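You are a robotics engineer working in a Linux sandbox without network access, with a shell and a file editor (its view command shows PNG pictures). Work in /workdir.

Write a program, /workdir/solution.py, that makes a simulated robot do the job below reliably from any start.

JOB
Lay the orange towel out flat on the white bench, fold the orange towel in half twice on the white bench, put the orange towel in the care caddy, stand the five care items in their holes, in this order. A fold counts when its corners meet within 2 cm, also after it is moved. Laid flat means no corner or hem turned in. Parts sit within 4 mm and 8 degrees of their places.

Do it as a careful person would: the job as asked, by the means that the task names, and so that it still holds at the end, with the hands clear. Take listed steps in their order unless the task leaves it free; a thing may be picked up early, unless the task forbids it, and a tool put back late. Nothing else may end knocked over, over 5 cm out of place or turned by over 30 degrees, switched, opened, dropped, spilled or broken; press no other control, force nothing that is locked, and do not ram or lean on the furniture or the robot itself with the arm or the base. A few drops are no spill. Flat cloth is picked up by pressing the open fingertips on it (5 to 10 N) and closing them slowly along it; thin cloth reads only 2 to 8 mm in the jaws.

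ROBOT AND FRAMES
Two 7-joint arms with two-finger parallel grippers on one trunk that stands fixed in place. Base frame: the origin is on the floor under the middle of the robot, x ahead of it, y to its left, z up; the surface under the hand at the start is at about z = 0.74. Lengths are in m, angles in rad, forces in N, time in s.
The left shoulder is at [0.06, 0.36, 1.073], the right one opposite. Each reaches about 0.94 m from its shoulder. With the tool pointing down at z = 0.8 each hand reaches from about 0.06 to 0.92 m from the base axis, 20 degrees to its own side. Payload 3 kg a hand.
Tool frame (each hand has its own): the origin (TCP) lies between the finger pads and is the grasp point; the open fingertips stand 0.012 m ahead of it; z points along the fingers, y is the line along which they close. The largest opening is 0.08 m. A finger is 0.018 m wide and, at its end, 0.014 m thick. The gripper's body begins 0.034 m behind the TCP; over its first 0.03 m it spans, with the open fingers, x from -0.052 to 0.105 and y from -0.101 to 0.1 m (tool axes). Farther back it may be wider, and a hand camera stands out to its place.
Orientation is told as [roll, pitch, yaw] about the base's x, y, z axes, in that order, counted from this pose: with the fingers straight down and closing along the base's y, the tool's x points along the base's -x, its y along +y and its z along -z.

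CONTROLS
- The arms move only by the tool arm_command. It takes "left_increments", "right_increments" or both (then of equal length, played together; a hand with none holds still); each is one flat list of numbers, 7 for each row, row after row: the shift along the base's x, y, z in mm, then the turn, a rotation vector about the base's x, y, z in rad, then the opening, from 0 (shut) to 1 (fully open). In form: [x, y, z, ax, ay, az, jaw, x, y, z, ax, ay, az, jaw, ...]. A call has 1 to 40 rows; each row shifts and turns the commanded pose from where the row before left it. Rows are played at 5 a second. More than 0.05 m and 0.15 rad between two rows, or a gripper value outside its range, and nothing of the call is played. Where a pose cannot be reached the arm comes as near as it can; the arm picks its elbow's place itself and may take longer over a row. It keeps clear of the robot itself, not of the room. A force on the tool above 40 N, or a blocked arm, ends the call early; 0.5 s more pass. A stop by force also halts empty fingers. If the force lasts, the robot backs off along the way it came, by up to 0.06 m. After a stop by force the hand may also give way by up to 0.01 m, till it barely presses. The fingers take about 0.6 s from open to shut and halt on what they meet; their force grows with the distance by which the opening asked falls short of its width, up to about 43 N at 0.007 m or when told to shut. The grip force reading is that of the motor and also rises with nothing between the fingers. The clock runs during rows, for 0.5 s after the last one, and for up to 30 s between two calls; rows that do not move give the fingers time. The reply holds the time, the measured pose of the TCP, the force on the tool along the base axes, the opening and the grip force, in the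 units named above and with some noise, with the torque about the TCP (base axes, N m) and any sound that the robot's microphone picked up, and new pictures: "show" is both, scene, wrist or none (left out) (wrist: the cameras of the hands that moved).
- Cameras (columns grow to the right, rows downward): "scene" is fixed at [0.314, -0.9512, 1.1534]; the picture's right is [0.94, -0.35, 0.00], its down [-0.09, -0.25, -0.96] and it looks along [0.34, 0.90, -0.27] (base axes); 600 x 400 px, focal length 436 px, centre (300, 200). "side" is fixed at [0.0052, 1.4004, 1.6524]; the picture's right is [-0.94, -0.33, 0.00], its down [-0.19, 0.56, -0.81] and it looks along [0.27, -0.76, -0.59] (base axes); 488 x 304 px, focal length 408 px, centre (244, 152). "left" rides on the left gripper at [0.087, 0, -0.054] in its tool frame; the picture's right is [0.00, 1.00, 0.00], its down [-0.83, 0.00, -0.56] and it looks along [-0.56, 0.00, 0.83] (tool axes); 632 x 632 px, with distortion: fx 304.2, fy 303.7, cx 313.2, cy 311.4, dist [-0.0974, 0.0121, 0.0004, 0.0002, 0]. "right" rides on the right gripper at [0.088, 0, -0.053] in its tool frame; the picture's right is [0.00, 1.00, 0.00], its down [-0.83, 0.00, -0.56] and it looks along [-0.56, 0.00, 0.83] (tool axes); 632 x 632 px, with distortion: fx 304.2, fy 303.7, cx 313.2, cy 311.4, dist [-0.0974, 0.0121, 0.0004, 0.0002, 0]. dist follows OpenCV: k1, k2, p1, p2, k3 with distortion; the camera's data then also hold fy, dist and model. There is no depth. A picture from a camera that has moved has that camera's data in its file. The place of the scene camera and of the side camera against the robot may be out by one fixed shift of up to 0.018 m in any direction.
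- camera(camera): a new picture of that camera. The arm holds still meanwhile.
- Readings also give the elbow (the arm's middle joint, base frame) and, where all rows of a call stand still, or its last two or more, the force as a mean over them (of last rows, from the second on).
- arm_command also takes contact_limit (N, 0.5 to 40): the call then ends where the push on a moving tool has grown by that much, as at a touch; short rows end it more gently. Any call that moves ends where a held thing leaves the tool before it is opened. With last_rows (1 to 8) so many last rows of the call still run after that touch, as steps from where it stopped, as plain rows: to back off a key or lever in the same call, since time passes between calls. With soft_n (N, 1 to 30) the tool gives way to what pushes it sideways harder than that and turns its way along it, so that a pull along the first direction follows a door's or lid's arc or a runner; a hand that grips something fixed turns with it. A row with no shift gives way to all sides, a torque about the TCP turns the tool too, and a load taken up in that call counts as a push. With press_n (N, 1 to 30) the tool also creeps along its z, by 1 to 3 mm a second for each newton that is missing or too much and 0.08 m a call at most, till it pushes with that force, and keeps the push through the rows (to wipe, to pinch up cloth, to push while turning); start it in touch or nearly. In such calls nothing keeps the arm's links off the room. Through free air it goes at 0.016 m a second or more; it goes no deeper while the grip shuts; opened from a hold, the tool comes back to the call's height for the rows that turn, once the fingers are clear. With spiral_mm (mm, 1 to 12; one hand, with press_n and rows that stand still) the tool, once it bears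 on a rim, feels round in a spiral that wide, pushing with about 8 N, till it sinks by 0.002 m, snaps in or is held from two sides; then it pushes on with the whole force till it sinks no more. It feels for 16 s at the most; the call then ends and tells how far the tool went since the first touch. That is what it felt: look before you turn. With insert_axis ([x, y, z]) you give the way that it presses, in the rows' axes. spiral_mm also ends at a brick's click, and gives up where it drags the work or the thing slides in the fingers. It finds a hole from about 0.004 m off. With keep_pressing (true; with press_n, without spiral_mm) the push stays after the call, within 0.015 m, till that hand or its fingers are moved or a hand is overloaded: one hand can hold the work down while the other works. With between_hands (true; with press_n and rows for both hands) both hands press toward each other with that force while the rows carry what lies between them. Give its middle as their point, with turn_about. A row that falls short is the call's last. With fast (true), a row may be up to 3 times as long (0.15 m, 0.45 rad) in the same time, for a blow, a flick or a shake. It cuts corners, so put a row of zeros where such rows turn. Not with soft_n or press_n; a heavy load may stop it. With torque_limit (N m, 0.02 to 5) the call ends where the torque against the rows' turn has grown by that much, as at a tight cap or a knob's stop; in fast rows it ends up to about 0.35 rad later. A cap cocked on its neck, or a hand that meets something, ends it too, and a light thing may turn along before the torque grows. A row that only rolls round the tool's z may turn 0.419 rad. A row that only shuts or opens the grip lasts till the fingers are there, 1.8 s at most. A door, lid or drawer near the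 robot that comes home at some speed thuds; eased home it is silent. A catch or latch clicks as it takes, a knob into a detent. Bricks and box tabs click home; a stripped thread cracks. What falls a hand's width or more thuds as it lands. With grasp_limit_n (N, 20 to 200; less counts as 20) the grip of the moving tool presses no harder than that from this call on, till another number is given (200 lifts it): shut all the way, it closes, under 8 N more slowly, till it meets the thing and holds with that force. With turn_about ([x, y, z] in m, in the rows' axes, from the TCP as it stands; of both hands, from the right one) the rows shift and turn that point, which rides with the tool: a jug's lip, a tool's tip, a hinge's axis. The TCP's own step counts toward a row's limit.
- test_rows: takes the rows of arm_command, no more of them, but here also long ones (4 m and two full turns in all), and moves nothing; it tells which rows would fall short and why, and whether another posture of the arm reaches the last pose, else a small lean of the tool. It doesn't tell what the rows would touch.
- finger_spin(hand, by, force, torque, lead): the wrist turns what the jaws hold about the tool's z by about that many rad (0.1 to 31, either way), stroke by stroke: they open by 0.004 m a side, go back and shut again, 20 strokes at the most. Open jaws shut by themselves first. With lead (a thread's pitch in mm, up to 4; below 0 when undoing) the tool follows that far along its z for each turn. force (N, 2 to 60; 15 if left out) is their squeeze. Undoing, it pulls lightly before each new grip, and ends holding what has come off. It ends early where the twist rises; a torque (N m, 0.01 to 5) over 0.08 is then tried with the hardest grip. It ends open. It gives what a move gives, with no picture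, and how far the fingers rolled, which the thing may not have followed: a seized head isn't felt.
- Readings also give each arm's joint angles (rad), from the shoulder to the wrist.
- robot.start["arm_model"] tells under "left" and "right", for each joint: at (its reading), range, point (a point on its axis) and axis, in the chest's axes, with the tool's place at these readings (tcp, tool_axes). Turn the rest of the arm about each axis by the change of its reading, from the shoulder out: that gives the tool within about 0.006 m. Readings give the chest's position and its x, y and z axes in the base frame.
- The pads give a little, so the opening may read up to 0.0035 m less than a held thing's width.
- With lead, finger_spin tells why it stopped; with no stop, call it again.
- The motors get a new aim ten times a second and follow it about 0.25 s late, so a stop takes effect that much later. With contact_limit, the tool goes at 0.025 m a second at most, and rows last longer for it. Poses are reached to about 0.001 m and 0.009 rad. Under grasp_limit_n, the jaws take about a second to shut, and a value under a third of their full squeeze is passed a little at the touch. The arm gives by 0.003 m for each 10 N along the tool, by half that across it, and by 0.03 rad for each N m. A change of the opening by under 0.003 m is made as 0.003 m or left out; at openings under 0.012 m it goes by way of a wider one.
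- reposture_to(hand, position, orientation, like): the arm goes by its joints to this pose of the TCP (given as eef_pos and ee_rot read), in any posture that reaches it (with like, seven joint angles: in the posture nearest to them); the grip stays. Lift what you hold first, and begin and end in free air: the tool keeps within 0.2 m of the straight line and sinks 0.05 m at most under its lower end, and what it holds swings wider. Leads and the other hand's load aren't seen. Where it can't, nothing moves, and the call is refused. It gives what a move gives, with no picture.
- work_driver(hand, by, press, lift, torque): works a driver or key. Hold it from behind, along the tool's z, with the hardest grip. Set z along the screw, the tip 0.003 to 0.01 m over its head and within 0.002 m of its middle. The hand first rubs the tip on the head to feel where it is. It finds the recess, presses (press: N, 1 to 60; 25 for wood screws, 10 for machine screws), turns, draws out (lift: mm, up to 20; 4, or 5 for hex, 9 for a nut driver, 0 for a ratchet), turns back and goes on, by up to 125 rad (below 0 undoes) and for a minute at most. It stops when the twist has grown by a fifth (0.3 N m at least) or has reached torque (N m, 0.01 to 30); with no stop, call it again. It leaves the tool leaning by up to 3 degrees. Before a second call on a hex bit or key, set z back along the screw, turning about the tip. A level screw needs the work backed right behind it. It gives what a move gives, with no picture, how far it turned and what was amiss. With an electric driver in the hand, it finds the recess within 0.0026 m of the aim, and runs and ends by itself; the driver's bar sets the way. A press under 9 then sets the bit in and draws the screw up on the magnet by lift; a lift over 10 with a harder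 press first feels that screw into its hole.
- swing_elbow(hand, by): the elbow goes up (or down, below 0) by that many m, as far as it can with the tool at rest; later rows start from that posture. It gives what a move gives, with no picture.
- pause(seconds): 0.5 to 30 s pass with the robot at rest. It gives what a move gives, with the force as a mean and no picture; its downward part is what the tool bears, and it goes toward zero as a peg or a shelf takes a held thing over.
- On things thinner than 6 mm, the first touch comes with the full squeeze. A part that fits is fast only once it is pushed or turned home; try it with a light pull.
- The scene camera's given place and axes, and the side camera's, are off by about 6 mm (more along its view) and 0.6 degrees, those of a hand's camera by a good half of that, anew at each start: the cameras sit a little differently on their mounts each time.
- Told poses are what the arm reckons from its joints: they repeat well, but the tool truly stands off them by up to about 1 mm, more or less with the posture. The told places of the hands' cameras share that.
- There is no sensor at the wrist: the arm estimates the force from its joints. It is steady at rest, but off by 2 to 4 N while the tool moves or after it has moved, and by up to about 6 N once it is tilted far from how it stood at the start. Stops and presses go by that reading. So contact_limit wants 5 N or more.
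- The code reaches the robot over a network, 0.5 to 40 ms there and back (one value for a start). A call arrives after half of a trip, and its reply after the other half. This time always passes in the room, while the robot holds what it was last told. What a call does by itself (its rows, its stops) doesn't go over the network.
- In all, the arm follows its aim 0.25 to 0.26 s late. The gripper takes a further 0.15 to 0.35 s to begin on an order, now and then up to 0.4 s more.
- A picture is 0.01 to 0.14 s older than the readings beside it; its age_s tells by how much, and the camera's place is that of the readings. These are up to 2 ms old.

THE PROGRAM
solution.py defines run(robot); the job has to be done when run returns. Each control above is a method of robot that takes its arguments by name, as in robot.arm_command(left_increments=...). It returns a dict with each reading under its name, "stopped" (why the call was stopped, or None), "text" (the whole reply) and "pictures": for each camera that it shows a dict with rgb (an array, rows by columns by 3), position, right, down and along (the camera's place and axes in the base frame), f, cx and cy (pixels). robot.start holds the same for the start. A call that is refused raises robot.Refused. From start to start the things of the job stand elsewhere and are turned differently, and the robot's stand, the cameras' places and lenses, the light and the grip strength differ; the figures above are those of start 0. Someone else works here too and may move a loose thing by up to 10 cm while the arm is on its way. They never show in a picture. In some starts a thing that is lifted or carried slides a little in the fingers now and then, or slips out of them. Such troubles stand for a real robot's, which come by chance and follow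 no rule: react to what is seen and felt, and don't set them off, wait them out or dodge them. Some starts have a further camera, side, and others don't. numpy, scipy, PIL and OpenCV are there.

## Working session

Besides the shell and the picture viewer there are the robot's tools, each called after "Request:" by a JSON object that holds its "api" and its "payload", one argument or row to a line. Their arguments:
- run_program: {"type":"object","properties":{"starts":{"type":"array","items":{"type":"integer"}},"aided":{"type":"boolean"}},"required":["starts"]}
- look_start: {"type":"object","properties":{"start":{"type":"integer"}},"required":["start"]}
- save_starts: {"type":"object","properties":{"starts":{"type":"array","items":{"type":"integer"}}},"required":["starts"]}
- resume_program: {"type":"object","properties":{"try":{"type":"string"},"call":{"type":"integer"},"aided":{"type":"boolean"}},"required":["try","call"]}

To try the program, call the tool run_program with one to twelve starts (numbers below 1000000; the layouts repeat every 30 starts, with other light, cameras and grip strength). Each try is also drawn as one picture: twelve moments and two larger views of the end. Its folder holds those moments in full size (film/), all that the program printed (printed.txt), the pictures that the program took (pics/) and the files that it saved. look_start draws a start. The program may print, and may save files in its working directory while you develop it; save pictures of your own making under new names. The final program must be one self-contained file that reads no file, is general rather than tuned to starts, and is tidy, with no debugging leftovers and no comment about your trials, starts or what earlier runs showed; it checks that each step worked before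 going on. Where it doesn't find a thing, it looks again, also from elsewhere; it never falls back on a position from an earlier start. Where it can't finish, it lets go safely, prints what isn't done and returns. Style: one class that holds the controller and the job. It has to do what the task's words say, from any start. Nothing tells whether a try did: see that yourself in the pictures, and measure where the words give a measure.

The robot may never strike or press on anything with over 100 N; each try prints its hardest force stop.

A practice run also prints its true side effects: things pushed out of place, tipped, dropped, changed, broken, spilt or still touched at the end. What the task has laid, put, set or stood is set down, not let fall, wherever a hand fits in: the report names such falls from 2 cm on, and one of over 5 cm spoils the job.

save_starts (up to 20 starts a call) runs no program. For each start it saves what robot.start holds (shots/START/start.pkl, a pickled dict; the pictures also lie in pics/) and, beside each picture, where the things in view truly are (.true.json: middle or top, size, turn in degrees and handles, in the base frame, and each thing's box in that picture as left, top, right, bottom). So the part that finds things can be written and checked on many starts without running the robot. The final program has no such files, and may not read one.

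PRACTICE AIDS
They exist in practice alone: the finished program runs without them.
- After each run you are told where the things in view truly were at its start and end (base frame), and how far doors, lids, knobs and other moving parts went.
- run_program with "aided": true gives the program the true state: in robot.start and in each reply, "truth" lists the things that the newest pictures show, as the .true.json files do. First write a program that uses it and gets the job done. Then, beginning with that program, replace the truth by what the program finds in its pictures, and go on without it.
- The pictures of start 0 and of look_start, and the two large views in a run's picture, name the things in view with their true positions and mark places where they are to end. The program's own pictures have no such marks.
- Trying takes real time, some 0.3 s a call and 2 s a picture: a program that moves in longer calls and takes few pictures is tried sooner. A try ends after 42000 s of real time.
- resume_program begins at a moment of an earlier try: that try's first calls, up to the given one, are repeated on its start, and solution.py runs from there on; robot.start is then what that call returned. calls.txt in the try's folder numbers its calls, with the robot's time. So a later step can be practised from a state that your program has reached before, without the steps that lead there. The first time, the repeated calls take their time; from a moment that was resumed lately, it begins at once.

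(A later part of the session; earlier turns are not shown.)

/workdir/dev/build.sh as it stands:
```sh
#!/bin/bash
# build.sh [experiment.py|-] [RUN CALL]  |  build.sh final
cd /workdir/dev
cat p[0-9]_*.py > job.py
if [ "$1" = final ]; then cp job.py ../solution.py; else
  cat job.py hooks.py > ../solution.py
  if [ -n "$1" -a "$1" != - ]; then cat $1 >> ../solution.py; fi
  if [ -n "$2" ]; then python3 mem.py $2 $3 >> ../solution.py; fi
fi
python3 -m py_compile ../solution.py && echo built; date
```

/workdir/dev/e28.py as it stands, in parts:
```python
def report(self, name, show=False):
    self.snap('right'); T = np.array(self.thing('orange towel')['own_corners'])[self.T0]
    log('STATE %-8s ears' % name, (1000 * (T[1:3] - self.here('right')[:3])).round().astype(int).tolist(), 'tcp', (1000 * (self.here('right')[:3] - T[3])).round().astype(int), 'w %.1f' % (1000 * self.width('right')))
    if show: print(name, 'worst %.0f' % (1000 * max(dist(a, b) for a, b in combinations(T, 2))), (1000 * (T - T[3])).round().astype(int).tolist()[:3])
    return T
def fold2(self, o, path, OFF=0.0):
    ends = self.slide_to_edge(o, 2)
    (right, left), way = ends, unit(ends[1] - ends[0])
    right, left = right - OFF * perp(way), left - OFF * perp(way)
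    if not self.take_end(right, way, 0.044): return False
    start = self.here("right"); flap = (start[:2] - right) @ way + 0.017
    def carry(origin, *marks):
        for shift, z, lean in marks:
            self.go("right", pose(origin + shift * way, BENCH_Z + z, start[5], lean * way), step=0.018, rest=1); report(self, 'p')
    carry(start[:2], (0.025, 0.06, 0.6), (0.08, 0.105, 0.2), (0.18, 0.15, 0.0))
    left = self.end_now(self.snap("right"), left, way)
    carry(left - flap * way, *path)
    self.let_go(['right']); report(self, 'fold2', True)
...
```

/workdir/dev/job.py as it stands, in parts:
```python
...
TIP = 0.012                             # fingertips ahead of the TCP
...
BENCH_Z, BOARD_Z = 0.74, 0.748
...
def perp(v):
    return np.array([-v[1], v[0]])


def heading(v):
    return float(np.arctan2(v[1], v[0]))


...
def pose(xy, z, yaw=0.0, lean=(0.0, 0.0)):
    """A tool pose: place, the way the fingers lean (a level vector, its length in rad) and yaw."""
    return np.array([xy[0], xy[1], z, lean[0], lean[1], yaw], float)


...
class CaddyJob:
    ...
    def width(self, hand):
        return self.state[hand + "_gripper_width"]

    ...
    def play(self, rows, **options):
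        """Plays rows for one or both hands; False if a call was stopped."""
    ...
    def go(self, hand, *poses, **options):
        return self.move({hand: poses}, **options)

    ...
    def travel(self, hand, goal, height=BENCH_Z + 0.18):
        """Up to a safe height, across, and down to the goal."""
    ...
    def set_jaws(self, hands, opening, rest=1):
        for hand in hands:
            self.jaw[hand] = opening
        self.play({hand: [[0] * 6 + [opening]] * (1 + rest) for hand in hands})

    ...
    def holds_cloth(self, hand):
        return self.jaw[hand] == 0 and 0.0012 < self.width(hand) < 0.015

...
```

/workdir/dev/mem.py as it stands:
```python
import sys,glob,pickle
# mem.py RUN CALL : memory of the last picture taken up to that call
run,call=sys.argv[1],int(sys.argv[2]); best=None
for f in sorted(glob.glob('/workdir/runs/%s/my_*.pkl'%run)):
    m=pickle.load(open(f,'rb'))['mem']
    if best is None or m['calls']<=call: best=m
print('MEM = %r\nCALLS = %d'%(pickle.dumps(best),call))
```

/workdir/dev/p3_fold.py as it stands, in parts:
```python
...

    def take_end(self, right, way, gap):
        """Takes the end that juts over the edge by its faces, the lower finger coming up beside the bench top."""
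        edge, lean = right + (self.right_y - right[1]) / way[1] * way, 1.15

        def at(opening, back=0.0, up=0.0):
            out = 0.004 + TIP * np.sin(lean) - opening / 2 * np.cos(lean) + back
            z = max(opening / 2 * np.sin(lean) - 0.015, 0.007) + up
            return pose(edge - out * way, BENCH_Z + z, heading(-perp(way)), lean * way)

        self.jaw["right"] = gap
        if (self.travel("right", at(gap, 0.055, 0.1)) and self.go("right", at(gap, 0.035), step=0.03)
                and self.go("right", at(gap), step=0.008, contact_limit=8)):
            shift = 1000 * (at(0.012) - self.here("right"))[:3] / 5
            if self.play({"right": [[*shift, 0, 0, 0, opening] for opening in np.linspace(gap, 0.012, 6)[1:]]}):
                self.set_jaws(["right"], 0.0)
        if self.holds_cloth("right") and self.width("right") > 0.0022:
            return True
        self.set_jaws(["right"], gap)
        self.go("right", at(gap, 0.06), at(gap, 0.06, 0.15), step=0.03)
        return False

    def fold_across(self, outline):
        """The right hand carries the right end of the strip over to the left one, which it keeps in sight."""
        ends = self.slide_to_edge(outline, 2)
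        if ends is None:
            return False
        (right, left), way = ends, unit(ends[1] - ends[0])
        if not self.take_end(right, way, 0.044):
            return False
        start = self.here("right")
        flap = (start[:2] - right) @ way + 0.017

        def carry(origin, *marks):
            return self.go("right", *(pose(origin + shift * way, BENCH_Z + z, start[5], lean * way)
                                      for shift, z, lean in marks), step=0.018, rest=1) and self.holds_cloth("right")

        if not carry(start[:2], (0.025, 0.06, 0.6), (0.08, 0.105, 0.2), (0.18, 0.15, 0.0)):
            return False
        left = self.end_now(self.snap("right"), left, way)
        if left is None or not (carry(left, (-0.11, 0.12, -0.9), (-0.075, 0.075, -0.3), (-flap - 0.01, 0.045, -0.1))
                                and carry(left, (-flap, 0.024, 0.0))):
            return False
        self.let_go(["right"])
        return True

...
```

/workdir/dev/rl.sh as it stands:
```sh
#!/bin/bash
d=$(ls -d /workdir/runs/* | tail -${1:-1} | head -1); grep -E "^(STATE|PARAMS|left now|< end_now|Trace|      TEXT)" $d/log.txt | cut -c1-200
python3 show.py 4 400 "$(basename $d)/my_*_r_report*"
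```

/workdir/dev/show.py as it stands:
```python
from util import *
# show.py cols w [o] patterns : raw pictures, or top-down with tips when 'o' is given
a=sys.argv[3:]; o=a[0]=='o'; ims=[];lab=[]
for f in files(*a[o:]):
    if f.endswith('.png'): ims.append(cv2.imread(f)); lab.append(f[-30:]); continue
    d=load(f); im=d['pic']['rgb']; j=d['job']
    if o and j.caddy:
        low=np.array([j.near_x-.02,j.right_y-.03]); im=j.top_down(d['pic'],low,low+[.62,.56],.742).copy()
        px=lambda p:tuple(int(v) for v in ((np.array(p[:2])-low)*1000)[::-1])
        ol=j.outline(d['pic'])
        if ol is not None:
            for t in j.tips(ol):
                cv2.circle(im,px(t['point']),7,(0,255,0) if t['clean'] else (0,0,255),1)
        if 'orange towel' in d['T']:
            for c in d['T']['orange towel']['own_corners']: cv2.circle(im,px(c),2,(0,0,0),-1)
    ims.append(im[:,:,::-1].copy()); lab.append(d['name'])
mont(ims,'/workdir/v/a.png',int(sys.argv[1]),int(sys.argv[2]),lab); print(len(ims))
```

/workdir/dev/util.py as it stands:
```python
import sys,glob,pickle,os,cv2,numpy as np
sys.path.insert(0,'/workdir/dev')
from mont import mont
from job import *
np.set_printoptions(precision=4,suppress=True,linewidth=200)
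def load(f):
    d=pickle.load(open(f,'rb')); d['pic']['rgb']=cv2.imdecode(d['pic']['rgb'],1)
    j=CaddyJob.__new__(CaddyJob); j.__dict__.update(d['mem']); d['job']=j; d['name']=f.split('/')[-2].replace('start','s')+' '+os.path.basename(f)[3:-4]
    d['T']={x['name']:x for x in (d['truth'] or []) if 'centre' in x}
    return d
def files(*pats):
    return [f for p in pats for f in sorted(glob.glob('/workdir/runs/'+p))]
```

View /workdir/v/a.png

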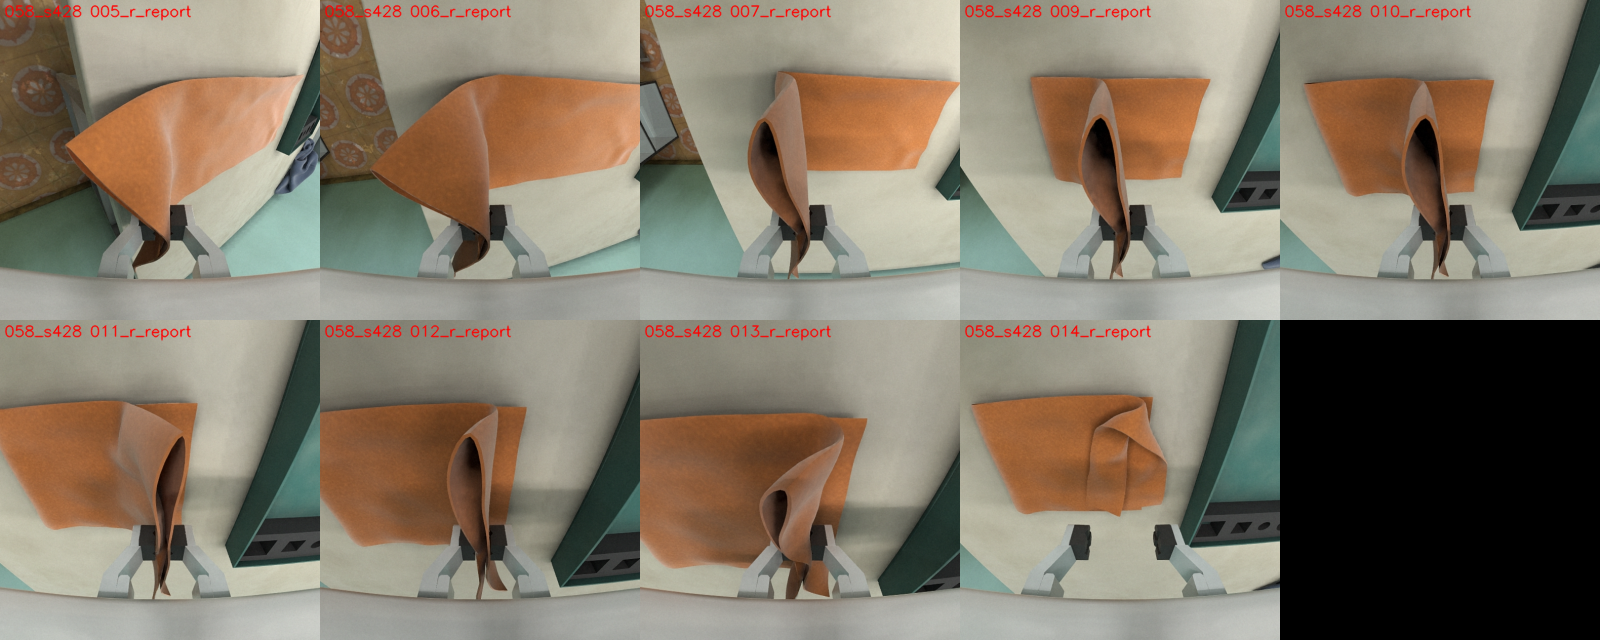

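```bash
cd /workdir/dev; for r in 055 056 058; do echo $r; awk '/^> take_end|^PARAMS/{p=1} p{print; n++} n>16{exit}' ../runs/$r*/log.txt | grep -v PIC | sed 's/ Q \[.*//' | cut -c1-170 | head -14; done; sed -n 1,12p ../runs/058*/log.txt | cut -c1-150
```

```text
055
PARAMS 0.024 0.04 0.003
> slide_to_edge <(1093, 2)> 2 
      #155 t=329.9 r[ 0.671 -0.522  0.91  -0.295 -0.001 -0.004] F[1.0, -1.5, 0.3] w0.0797 g0 
< end_now [ 0.613 -0.523]
      #157 t=331.8 r[ 0.611 -0.457  0.81  -0.004  0.004  0.038] F[0.2, 0.7, 0.4] w0.0356 g0 
      #158 t=333.1 r[ 0.611 -0.459  0.767  0.002 -0.002  0.04 ] F[1.6, -0.8, 0.4] w0.0356 g0 
      #159 t=335.2 r[ 0.61  -0.458  0.755  0.002 -0.002  0.04 ] F[1.9, 0.4, 1.3] w0.0356 g0 
      #160 t=336.5 r[ 0.61  -0.458  0.754  0.003 -0.002  0.04 ] F[0.6, 0.5, 5.5] w0.0356 g0 
      #161 t=338.7 r[ 0.614 -0.516  0.754  0.003 -0.002  0.04 ] F[0.8, 3.0, 3.6] w0.0356 g0 
      #162 t=340.0 r[ 0.613 -0.517  0.812  0.002 -0.002  0.04 ] F[1.1, -0.3, -1.8] w0.0356 g0 
      #163 t=342.9 r[ 0.59  -0.339  1.19  -0.298 -0.002  0.   ] F[0.6, 0.0, -1.4] w0.0799 g0 
< slide_to_edge ([ 0.616 -0.579], [ 0.6   -0.181]) t=343 #164 real=27
      #165 t=345.9 r[ 0.617 -0.616  0.84  -0.043  1.154  0.039] F[2.3, -0.8, -1.5] w0.0439 g0 
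      #166 t=347.2 r[ 0.616 -0.596  0.745 -0.053  1.149  0.041] F[2.2, -1.6, -0.5] w0.0439 g0 
056
> take_end [ 0.53  -0.476] [0.003 1.   ] 0.0440 
      #136 t=265.4 r[ 0.53  -0.515  0.847 -0.004  1.154  0.005] F[0.3, 1.9, -2.6] w0.0438 g0 
      #137 t=266.7 r[ 0.529 -0.496  0.747  0.007  1.152 -0.004] F[1.3, 0.8, -2.7] w0.0438 g0 
      #138 t=268.6 r[ 0.53  -0.461  0.747  0.006  1.14  -0.007] F[0.4, 0.7, -3.5] w0.0438 g0 {'contact_limit': 8}
      #139 t=270.8 r[ 0.53  -0.467  0.746  0.004  1.147 -0.005] F[0.1, 0.3, -2.4] w0.0139 g10 
      #140 t=272.3 r[ 0.53  -0.467  0.746  0.004  1.147 -0.005] F[0.2, 0.3, -2.5] w0.0099 g30 
< take_end True t=272 #140 real=561
      #141 t=276.0 r[ 0.529 -0.288  0.89  -0.002 -0.003 -0.003] F[-0.6, 0.2, 0.5] w0.0096 g29 
< end_now [ 0.531 -0.085]
      #143 t=279.8 r[ 0.531 -0.121  0.785  0.004 -0.103 -0.007] F[-1.4, 0.7, 0.6] w0.0026 g30 
      #144 t=280.9 r[ 0.532 -0.111  0.765 -0.003  0.002 -0.005] F[-0.9, 0.1, 4.2] w0.0026 g30 
      #145 t=282.2 r[ 0.531 -0.111  0.764 -0.002  0.002 -0.005] F[1.1, -0.2, 0.4] w0.0452 g0 
      #146 t=283.4 r[ 0.53  -0.111  0.843 -0.002  0.002 -0.005] F[0.6, 0.9, -0.6] w0.0452 g0 
< fold_across True t=283 #146 real=597
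058
> take_end [ 0.53  -0.476] [0.001 1.   ] 0.0440 
      #137 t=264.6 r[ 0.53  -0.515  0.847  0.003  1.151 -0.001] F[1.4, 1.2, -2.5] w0.0438 g0 
      #138 t=265.9 r[ 0.531 -0.495  0.747 -0.002  1.15   0.002] F[1.3, 1.3, -1.7] w0.0438 g0 
      #139 t=267.9 r[ 0.53  -0.461  0.747  0.001  1.15  -0.003] F[1.3, 0.9, -2.1] w0.0438 g0 {'contact_limit': 8}
      #140 t=270.0 r[ 0.531 -0.468  0.747 -0.001  1.148 -0.001] F[1.1, 0.4, -2.3] w0.0136 g11 
      #141 t=271.5 r[ 0.531 -0.467  0.747  0.     1.15   0.   ] F[1.1, 0.4, -2.4] w0.0099 g30 
< take_end True t=272 #141 real=41
      #142 t=273.0 r[ 0.531 -0.443  0.8    0.002  0.599 -0.008] F[0.8, 1.2, -0.2] w0.0099 g30 
STATE p        ears [[52, -30, -6], [64, -24, -8]] tcp [ -71 -359   57] w 9.9
      #144 t=274.6 r[ 0.531 -0.387  0.845  0.006  0.202  0.003] F[0.9, 0.9, -0.3] w0.0096 g30 
STATE p        ears [[51, -30, 10], [64, -25, 6]] tcp [ -71 -303  102] w 9.6
      #146 t=276.8 r[ 0.532 -0.287  0.89  -0.003  0.     0.   ] F[0.1, 0.7, 1.1] w0.0096 g30 
STATE p        ears [[58, -11, 18], [69, -4, 10]] tcp [ -70 -203  147] w 9.6
      #123 t=244.6 r[ 0.621 -0.244  1.191 -0.302 -0.004 -0.   ] F[-0.3, 1.2, -0.9] w0.0795 g0  Q [0.18 0.26 0.01 1.38 0.05 1.8  0.19]
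   PIC 1 #124 right experiment ([[0.598, -0.04, 0.743], [0.593, -0.044, 0.741], [0.593, -0.441, 0.741], [0.6, -0.435, 0.748]], 0.52)
STATE fold1 L [-5 -4 -2]=7 R [-7 -6 -7]=12 in [   0 -397    0]=397 out [   2 -395    5]=395 z [0 0 7 2] w 80.0 79.5 | [ 0.593 -0.044  0.593 -0.441  0.
> slide_to_edge <(1085, 2)> 2 
      #125 t=247.0 r[ 0.59  -0.434  0.91  -0.297  0.003  0.001] F[-0.6, 0.1, -1.4] w0.0795 g0  Q [-0.02  0.33 -0.12  2.02  0.    1.08 -0.14]
   PIC 2 #126 right slide_to_edge ([[0.598, -0.04, 0.743], [0.593, -0.044, 0.741], [0.593, -0.441, 0.741], [0.6, -0.435, 0.748]], 0.52)
< end_now [ 0.53  -0.435]
      #127 t=248.5 r[ 0.529 -0.375  0.81   0.    -0.003  0.005] F[-0.6, 1.5, -0.9] w0.0360 g0  Q [ 0.04  0.3  -0.06  2.49  0.04  0.35 -0.07]
      #128 t=249.8 r[ 0.529 -0.375  0.767  0.    -0.002  0.005] F[-0.4, 0.2, 0.6] w0.0360 g0  Q [ 0.02  0.43 -0.04  2.46  0.06  0.25 -0.08]
      #129 t=251.9 r[ 0.529 -0.375  0.755  0.    -0.003  0.005] F[-0.2, 1.2, 0.9] w0.0360 g0  Q [ 0.02  0.47 -0.04  2.45  0.07  0.22 -0.08]
      #130 t=253.2 r[ 0.53  -0.375  0.754  0.    -0.003  0.005] F[-2.1, -0.2, 6.7] w0.0360 g0  Q [ 0.02  0.47 -0.04  2.45  0.07  0.22 -0.08]
      #131 t=255.0 r[ 0.53  -0.418  0.754  0.002 -0.002  0.007] F[-1.0, 3.4, 3.8] w0.0360 g0  Q [-0.08  0.48 -0.04  2.44  0.06  0.23 -0.18]
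```

```bash
cd /workdir/dev; grep -B4 "^> take_end" ../runs/058*/log.txt | grep PIC | cut -c1-170;  grep -E "^STATE|PIC" ../runs/055*/log.txt | sed -n 4,10p | cut -c1-170; sed -n 13,18p ../runs/058*/log.txt | cut -c1-60; grep -E "#1(39|41) " ../runs/058*/log.txt; cat kin.py | head -60
```

```text
   PIC 4 #136 right slide_to_edge ([[0.602, -0.082, 0.743], [0.596, -0.086, 0.741], [0.594, -0.481, 0.73], [0.601, -0.478, 0.743]], 0.52)
   PIC 3 #164 right slide_to_edge ([[0.681, -0.575, 0.747], [0.69, -0.576, 0.749], [0.676, -0.18, 0.741], [0.669, -0.19, 0.744]], 0.52)
   PIC 4 #168 right report ([[0.681, -0.575, 0.746], [0.69, -0.576, 0.749], [0.676, -0.18, 0.741], [0.669, -0.19, 0.744]], 0.52)
STATE in L [ -7 -10   3]=13 R [-9  1 -3]=10 in [  12 -385    2]=385 out [  14 -396    8]=396 z [3 5 8 0] w 14.2 43.9 | [ 0.669 -0.19   0.681 -0.575  0.69  -0.576  0.676 -
STATE   ears [[66, -13, 2], [75, -14, 5]]
   PIC 5 #171 right report ([[0.681, -0.575, 0.749], [0.69, -0.576, 0.751], [0.676, -0.18, 0.741], [0.669, -0.19, 0.744]], 0.51)
STATE shut L [ -7 -10   3]=13 R [-9  1 -2]=9 in [  12 -385    5]=385 out [  14 -396   10]=396 z [ 3  8 10  0] w 14.2 2.9 | [ 0.669 -0.19   0.681 -0.575  0.69  -0.576  0.6
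STATE   ears [[65, -7, 0], [74, -8, 2]]
      #132 t=256.3 r[ 0.53  -0.418  0.812  0.    -0.003  0.0
      #133 t=259.2 r[ 0.621 -0.245  1.19  -0.3    0.006 -0.0
   PIC 3 #134 right slide_to_edge ([[0.602, -0.082, 0.743], 
      #135 t=261.6 r[ 0.591 -0.475  0.91  -0.3    0.    -0.0
   PIC 4 #136 right slide_to_edge ([[0.602, -0.082, 0.743], 
< end_now [ 0.53  -0.476]
      #139 t=267.9 r[ 0.53  -0.461  0.747  0.001  1.15  -0.003] F[1.3, 0.9, -2.1] w0.0438 g0 {'contact_limit': 8} Q [-0.55  0.81  0.02  1.94  0.92  1.36 -1.22]
      #141 t=271.5 r[ 0.531 -0.467  0.747  0.     1.15   0.   ] F[1.1, 0.4, -2.4] w0.0099 g30  Q [-0.55  0.82  0.02  1.92  0.92  1.37 -1.22]
< take_end True t=272 #141 real=41
import pickle,numpy as np
from scipy.spatial.transform import Rotation as R
np.set_printoptions(precision=3,suppress=True,linewidth=200)
S=pickle.load(open('/workdir/shots/0/start.pkl','rb'))
def fk(h,q):
    m=S['arm_model'][h]; P=np.array(m['point'],float); A=np.array(m['axis'],float); t=np.array(m['tcp']); T=np.array(m['tool_axes'],float)
    for i in range(7):
        r=R.from_rotvec(A[i]/np.linalg.norm(A[i])*(q[i]-m['at'][i])); o=P[i].copy()
        P[i+1:]=r.apply(P[i+1:]-o)+o if i<6 else P[i+1:]
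        if i<6: A[i+1:]=r.apply(A[i+1:])
        t=r.apply(t-o)+o; T=r.apply(T)
    J=np.vstack([np.cross(A,t-P).T,A.T])
    return P+[0,0,1.073],t+[0,0,1.073],T,J
if __name__=='__main__':
    for q in ([-1.69,-0.67,2.15,2.81,1.7,0.56,-2.38],S['arm_model']['right']['at'],[0,.35,0,2.8,0,0,0],[0,.45,0,2.5,0,.19,0],[0,.7,0,1.8,0,.64,0]):
        P,t,T,J=fk('right',q); print(t,'elbow',P[3],'sv',np.linalg.svd(J)[1],'gain',np.abs(np.linalg.pinv(J.T)[:3]).max(1), 'lever z',J[2])
```

```bash
cd /workdir/dev; python3 - <<'E'
s=open('p3_fold.py').read()
a=s.index('    def take_end'); b=s.index('    def fold_across')
s=s[:a]+'''    def take_end(self, right, way, gap):
        """Takes the end that juts over the edge by its faces, with level fingers; the lower one strokes it up."""
        edge = right + (self.right_y - right[1]) / way[1] * way

        def at(out, z, lean=1.57):
            return pose(edge - (TIP + out) * way, BENCH_Z + z, heading(-perp(way)), lean * way)

        self.jaw["right"] = gap
        if (self.travel("right", at(0.05, 0.12, 1.2)) and self.go("right", at(0.035, gap / 2 - 0.017), step=0.03)
                and self.go("right", at(0.0035, gap / 2 - 0.017), step=0.008, contact_limit=8)
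                and self.go("right", at(0.006, gap / 2 + 0.002), step=0.006)):
            sink = -1000 * (gap - 0.012) / 8
            if self.play({"right": [[0, 0, sink, 0, 0, 0, opening] for opening in np.linspace(gap, 0.012, 5)[1:]]}):
                self.set_jaws(["right"], 0.0)
        if self.holds_cloth("right") and self.width("right") > 0.0022:
            return True
        self.set_jaws(["right"], gap)
        self.go("right", at(0.06, 0.008), at(0.06, 0.15, 1.2), step=0.03)
        return False

'''+s[b:]
s=s.replace("carry(start[:2], (0.025, 0.06, 0.6),","carry(start[:2], (0.01, 0.05, 1.1), (0.035, 0.075, 0.6),")
open('p3_fold.py','w').write(s)
s=open('e28.py').read().replace("carry(start[:2], (0.025, 0.06, 0.6),","report(self, 'shut'); carry(start[:2], (0.01, 0.05, 1.1), (0.035, 0.075, 0.6),")
open('e28.py','w').write(s)
E
./build.sh e28.py 056_start428 122
```

```text
built
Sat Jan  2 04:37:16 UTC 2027
```

Request:
{"api": "resume_program", "payload": {
  "try": "056_start428",
  "call": 122,
  "aided": true
}}

```text
start 428: the program ran to its end; ended at 290 s after 44 calls; force stops 0; side effects: none; picture: runs/059_start428/film.png
truly, at the start (base frame, m): orange towel middle [0.543, -0.207, 0.761], its own corners [[0.625, -0.29, 0.753], [0.555, -0.27, 0.743], [0.586, -0.169, 0.758], [0.526, -0.26, 0.741]], 21% lying open; white bench top [0.69, 0.129, 0.74], turned 90.0 degrees; care caddy top [0.465, 0.104, 0.744], turned 90.0 degrees; green solution bottle middle [0.542, 0.299, 0.794], turned -90.0 degrees; mini whitener bottle middle [0.356, 0.299, 0.788], turned -90.0 degrees; round dauber brush middle [0.602, 0.299, 0.79], turned -90.0 degrees; suede eraser middle [0.478, 0.299, 0.779], turned -90.0 degrees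; cedar block middle [0.416, 0.299, 0.775], turned -90.0 degrees; stock board middle [0.48, 0.299, 0.744], turned -90.0 degrees; care caddy middle [0.495, 0.104, 0.758], turned -90.0 degrees
truly, at the end (base frame, m): orange towel middle [0.532, -0.168, 0.744], its own corners [[0.605, -0.087, 0.744], [0.6, -0.091, 0.742], [0.592, -0.062, 0.744], [0.549, -0.082, 0.747]], 27% lying open; white bench top [0.69, 0.129, 0.74], turned 90.0 degrees; care caddy top [0.465, 0.104, 0.744], turned 90.0 degrees; green solution bottle middle [0.542, 0.299, 0.794], turned -90.0 degrees; mini whitener bottle middle [0.356, 0.299, 0.788], turned -90.0 degrees; round dauber brush middle [0.602, 0.299, 0.79], turned -90.0 degrees; suede eraser middle [0.478, 0.299, 0.779], turned -90.0 degrees; cedar block middle [0.416, 0.299, 0.775], turned -90.0 degrees; care caddy middle [0.495, 0.104, 0.758], turned -90.0 degrees; stock board middle [0.48, 0.299, 0.744], turned -90.0 degrees; folded grey shorts middle [0.486, 0.529, 0.764], turned -89.0 degrees; folded black shorts middle [0.478, 0.526, 0.748], turned -91.0 degrees
fold2 worst 56 [[-5, -4, -2], [-13, 25, 0], [-56, 5, 3]]
```

```bash
cd /workdir/dev; ./rl.sh; grep -A6 "^> take_end" ../runs/059*/log.txt | cut -c1-200; python3 show.py 6 260 "059*/my_*report*"
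```

```text
STATE fold1 L [-5 -4 -2]=7 R [-7 -6 -7]=12 in [   0 -397    0]=397 out [   2 -395    5]=395 z [0 0 7 2] w 80.0 79.5 | [ 0.593 -0.044  0.593 -0.441  0.6   -0.435  0.598 -0.04 ]
< end_now [ 0.53  -0.435]
< end_now [ 0.529 -0.477]
STATE shut     ears [[63, -11, -11], [71, -5, -3]] tcp [ -75 -391    5] w 2.6
STATE p        ears [[60, -18, -14], [68, -11, -13]] tcp [ -75 -380   47] w 2.6
STATE p        ears [[60, -21, -3], [68, -14, -6]] tcp [ -74 -355   73] w 2.6
STATE p        ears [[62, -17, 7], [70, -6, 1]] tcp [ -74 -310  102] w 2.6
STATE p        ears [[64, 8, 10], [32, 47, -20]] tcp [ -74 -210  147] w 2.6
< end_now [ 0.532 -0.085]
STATE p        ears [[64, 8, 9], [18, 38, -37]] tcp [-72 -90 127] w 2.6
STATE p        ears [[65, 5, 10], [13, 28, -45]] tcp [-72 -41  98] w 2.6
STATE p        ears [[65, 3, 11], [6, 5, -52]] tcp [-72 -21  71] w 2.6
STATE p        ears [[61, 17, 11], [12, 19, -42]] tcp [-72 -21  46] w 2.6
STATE p        ears [[42, 26, 24], [14, 19, -23]] tcp [-72 -17  21] w 2.6
STATE fold2    ears [[60, 42, -101], [17, 22, -98]] tcp [-73 -17 101] w 44.7
11
> take_end [ 0.529 -0.477] [0.008 1.   ] 0.0440 
      #138 t=266.1 r[ 0.528 -0.517  0.86   0.01   1.204 -0.005] F[1.5, 1.3, -2.5] w0.0438 g0  Q [-0.64  0.63 -0.    1.92  0.85  1.58 -1.11]
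      #139 t=267.5 r[ 0.529 -0.501  0.745  0.014  1.569 -0.011] F[1.5, 0.8, -4.7] w0.0438 g0  Q [-0.72  1.11  0.06  1.6   0.92  1.8  -1.19]
      #140 t=269.3 r[ 0.529 -0.47   0.745  0.014  1.568 -0.011] F[1.5, 0.5, -3.5] w0.0438 g0 {'contact_limit': 8} Q [-0.7   1.07  0.08  1.68  0.94  1.75 -1.22]
      #141 t=270.6 r[ 0.528 -0.474  0.764  0.016  1.568 -0.012] F[1.4, 0.7, -3.7] w0.0438 g0  Q [-0.7   1.02  0.08  1.71  0.94  1.76 -1.2 ]
      #142 t=272.0 r[ 0.529 -0.474  0.748  0.014  1.572 -0.009] F[0.5, 1.3, -2.3] w0.0125 g0  Q [-0.7   1.07  0.08  1.67  0.93  1.76 -1.21]
      #143 t=273.3 r[ 0.529 -0.474  0.748  0.014  1.574 -0.009] F[0.7, 1.2, -2.2] w0.0026 g31  Q [-0.7   1.08  0.08  1.67  0.93  1.76 -1.21]
11
```

View /workdir/v/a.png

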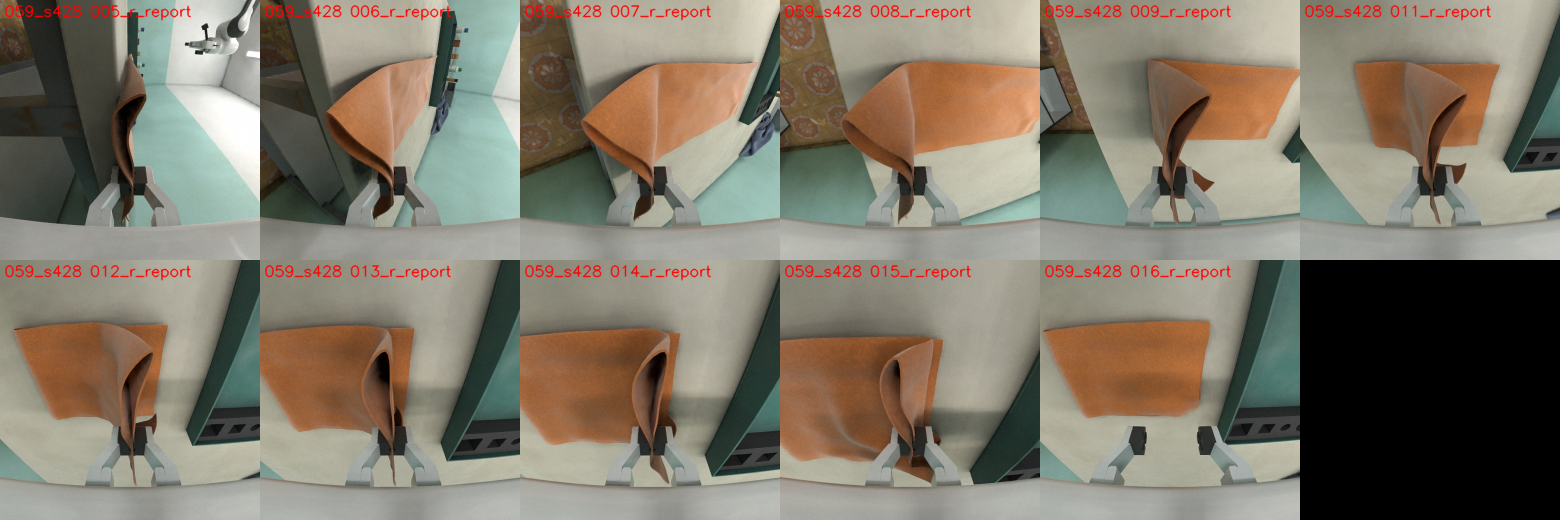

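```bash
cd /workdir/dev; sed -i 's/    fold2(job, o, .*/    fold2(job, o, ((-0.09, 0.12, 0), (-0.055, 0.08, 0), (-0.01, 0.045, 0), (0, 0.024, 0)), 0.024)/' e28.py; ./build.sh e28.py 056_start428 122
```

```text
built
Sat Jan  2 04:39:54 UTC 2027
```

Request:
{"api": "resume_program", "payload": {
  "try": "056_start428",
  "call": 122,
  "aided": true
}}

```text
start 428: the program ran to its end; ended at 290 s after 41 calls; force stops 0; side effects: none; picture: runs/060_start428/film.png
truly, at the start (base frame, m): orange towel middle [0.543, -0.207, 0.761], its own corners [[0.625, -0.29, 0.753], [0.555, -0.27, 0.743], [0.586, -0.169, 0.758], [0.526, -0.26, 0.741]], 21% lying open; white bench top [0.69, 0.129, 0.74], turned 90.0 degrees; care caddy top [0.465, 0.104, 0.744], turned 90.0 degrees; green solution bottle middle [0.542, 0.299, 0.794], turned -90.0 degrees; mini whitener bottle middle [0.356, 0.299, 0.788], turned -90.0 degrees; round dauber brush middle [0.602, 0.299, 0.79], turned -90.0 degrees; suede eraser middle [0.478, 0.299, 0.779], turned -90.0 degrees; cedar block middle [0.416, 0.299, 0.775], turned -90.0 degrees; stock board middle [0.48, 0.299, 0.744], turned -90.0 degrees; care caddy middle [0.495, 0.104, 0.758], turned -90.0 degrees
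truly, at the end (base frame, m): orange towel middle [0.531, -0.172, 0.744], its own corners [[0.601, -0.079, 0.742], [0.596, -0.083, 0.741], [0.597, -0.073, 0.746], [0.602, -0.074, 0.743]], 27% lying open; white bench top [0.69, 0.129, 0.74], turned 90.0 degrees; care caddy top [0.465, 0.104, 0.744], turned 90.0 degrees; green solution bottle middle [0.542, 0.299, 0.794], turned -90.0 degrees; mini whitener bottle middle [0.356, 0.299, 0.788], turned -90.0 degrees; round dauber brush middle [0.602, 0.299, 0.79], turned -90.0 degrees; suede eraser middle [0.478, 0.299, 0.779], turned -90.0 degrees; cedar block middle [0.416, 0.299, 0.775], turned -90.0 degrees; care caddy middle [0.495, 0.104, 0.758], turned -90.0 degrees; stock board middle [0.48, 0.299, 0.744], turned -90.0 degrees; folded grey shorts middle [0.486, 0.529, 0.764], turned -89.0 degrees; folded black shorts middle [0.478, 0.526, 0.748], turned -91.0 degrees
fold2 worst 11 [[-5, -4, -1], [-4, 6, 4], [1, 5, 1]]
```

```bash
cd /workdir/dev; ./rl.sh; python3 show.py 5 300 "060*/my_*report*"
```

```text
STATE fold1 L [-5 -4 -2]=7 R [-7 -6 -7]=12 in [   0 -397    0]=397 out [   2 -395    5]=395 z [0 0 7 2] w 80.0 79.5 | [ 0.593 -0.044  0.593 -0.441  0.6   -0.435  0.598 -0.04 ]
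< end_now [ 0.53  -0.435]
< end_now [ 0.53  -0.476]
STATE shut     ears [[38, -11, -9], [47, -5, -4]] tcp [ -48 -391    5] w 2.6
STATE p        ears [[37, -16, -6], [46, -7, -3]] tcp [ -47 -379   48] w 2.6
STATE p        ears [[38, -16, 3], [47, -3, 3]] tcp [ -47 -353   71] w 2.6
STATE p        ears [[39, -9, 10], [47, 2, 3]] tcp [ -47 -309  102] w 2.6
STATE p        ears [[40, -1, 12], [46, 9, 3]] tcp [ -47 -208  146] w 2.6
< end_now [ 0.555 -0.085]
STATE p        ears [[40, -3, 12], [47, 7, 2]] tcp [ -46 -112  117] w 2.6
STATE p        ears [[39, -2, 12], [46, 8, 3]] tcp [-46 -77  77] w 2.6
STATE p        ears [[40, -1, 12], [47, 7, 2]] tcp [-46 -31  43] w 2.6
STATE p        ears [[39, 0, 13], [41, 18, 3]] tcp [-46 -27  22] w 2.6
STATE fold2    ears [[42, 33, -98], [47, 32, -101]] tcp [-46 -27 102] w 44.7
10
10
```

View /workdir/v/a.png

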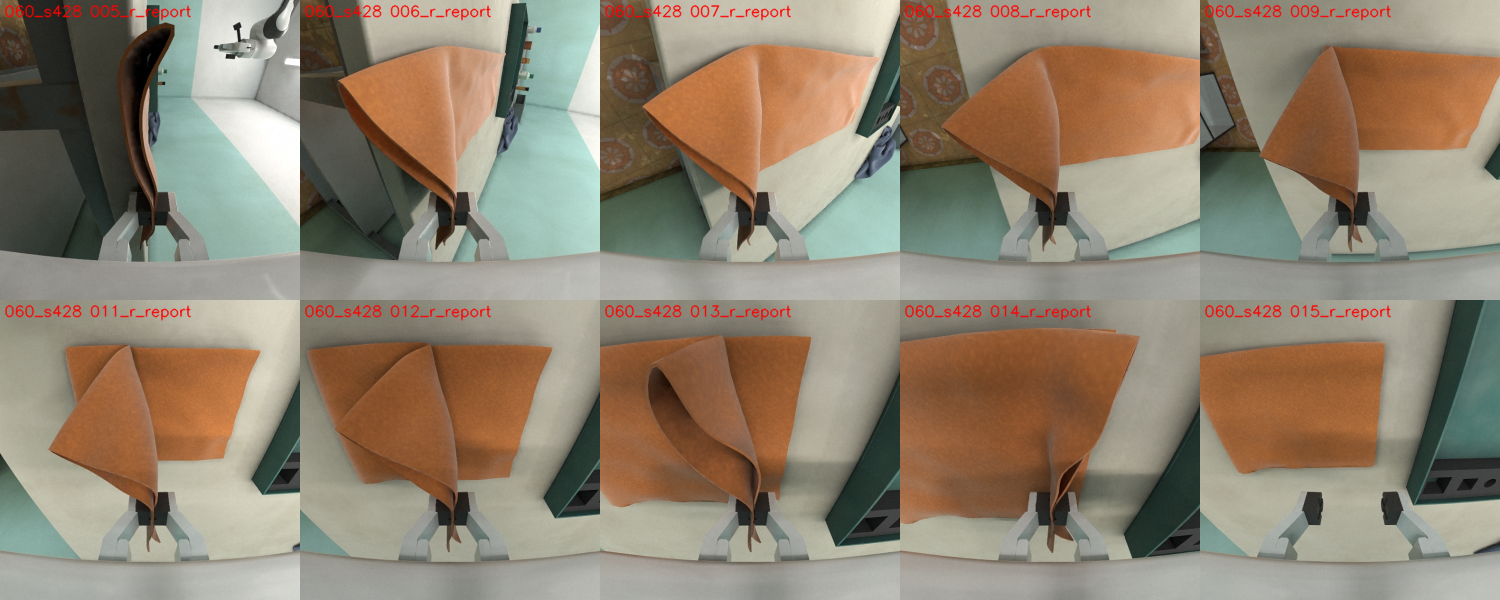

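```bash
cd /workdir/dev; sed -i 's/    fold2(job, o, .*/    fold2(job, o, ((-0.09, 0.12, -0.4), (-0.07, 0.1, -0.8), (-0.055, 0.075, -0.3), (-0.012, 0.045, -0.1), (-0.002, 0.024, 0)), 0.024)/' e28.py; ./build.sh e28.py 056_start428 122
```

```text
built
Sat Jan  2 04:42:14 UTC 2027
```

Request:
{"api": "resume_program", "payload": {
  "try": "056_start428",
  "call": 122,
  "aided": true
}}

```text
start 428: the program ran to its end; ended at 291 s after 44 calls; force stops 0; side effects: none; picture: runs/061_start428/film.png
truly, at the start (base frame, m): orange towel middle [0.543, -0.207, 0.761], its own corners [[0.625, -0.29, 0.753], [0.555, -0.27, 0.743], [0.586, -0.169, 0.758], [0.526, -0.26, 0.741]], 21% lying open; white bench top [0.69, 0.129, 0.74], turned 90.0 degrees; care caddy top [0.465, 0.104, 0.744], turned 90.0 degrees; green solution bottle middle [0.542, 0.299, 0.794], turned -90.0 degrees; mini whitener bottle middle [0.356, 0.299, 0.788], turned -90.0 degrees; round dauber brush middle [0.602, 0.299, 0.79], turned -90.0 degrees; suede eraser middle [0.478, 0.299, 0.779], turned -90.0 degrees; cedar block middle [0.416, 0.299, 0.775], turned -90.0 degrees; stock board middle [0.48, 0.299, 0.744], turned -90.0 degrees; care caddy middle [0.495, 0.104, 0.758], turned -90.0 degrees
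truly, at the end (base frame, m): orange towel middle [0.53, -0.173, 0.744], its own corners [[0.6, -0.077, 0.742], [0.596, -0.082, 0.741], [0.595, -0.074, 0.747], [0.602, -0.075, 0.744]], 27% lying open; white bench top [0.69, 0.129, 0.74], turned 90.0 degrees; care caddy top [0.465, 0.104, 0.744], turned 90.0 degrees; green solution bottle middle [0.542, 0.299, 0.794], turned -90.0 degrees; mini whitener bottle middle [0.356, 0.299, 0.788], turned -90.0 degrees; round dauber brush middle [0.602, 0.299, 0.79], turned -90.0 degrees; suede eraser middle [0.478, 0.299, 0.779], turned -90.0 degrees; cedar block middle [0.416, 0.299, 0.775], turned -90.0 degrees; care caddy middle [0.495, 0.104, 0.758], turned -90.0 degrees; stock board middle [0.48, 0.299, 0.744], turned -90.0 degrees; folded grey shorts middle [0.486, 0.529, 0.764], turned -89.0 degrees; folded black shorts middle [0.478, 0.526, 0.748], turned -91.0 degrees
fold2 worst 10 [[-4, -5, -1], [-5, 3, 5], [2, 2, 2]]
```

```bash
cd /workdir/dev; ./rl.sh; python3 show.py 6 260 "061*/my_*report*"
```

```text
STATE fold1 L [-5 -4 -2]=7 R [-7 -6 -7]=12 in [   0 -397    0]=397 out [   2 -395    5]=395 z [0 0 7 2] w 80.0 79.5 | [ 0.593 -0.044  0.593 -0.441  0.6   -0.435  0.598 -0.04 ]
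< end_now [ 0.53  -0.435]
< end_now [ 0.529 -0.476]
STATE shut     ears [[37, -11, -10], [46, -5, -4]] tcp [ -47 -391    5] w 2.6
STATE p        ears [[38, -16, -6], [47, -7, -2]] tcp [ -48 -379   48] w 2.6
STATE p        ears [[38, -17, 3], [47, -4, 3]] tcp [ -47 -354   71] w 2.6
STATE p        ears [[38, -9, 10], [46, 3, 4]] tcp [ -47 -309  102] w 2.6
STATE p        ears [[39, -1, 12], [45, 9, 3]] tcp [ -47 -209  146] w 2.6
< end_now [ 0.554 -0.085]
STATE p        ears [[39, 4, 12], [40, 17, -4]] tcp [ -47 -111  117] w 2.6
STATE p        ears [[39, 9, 9], [44, 11, -6]] tcp [-47 -91  98] w 2.6
STATE p        ears [[39, 1, 12], [45, 9, -1]] tcp [-46 -77  72] w 2.6
STATE p        ears [[39, -1, 12], [46, 8, 1]] tcp [-46 -35  42] w 2.6
STATE p        ears [[38, 0, 13], [41, 18, 3]] tcp [-45 -29  21] w 2.6
STATE fold2    ears [[41, 33, -97], [48, 32, -100]] tcp [-46 -30 102] w 44.7
11
11
```

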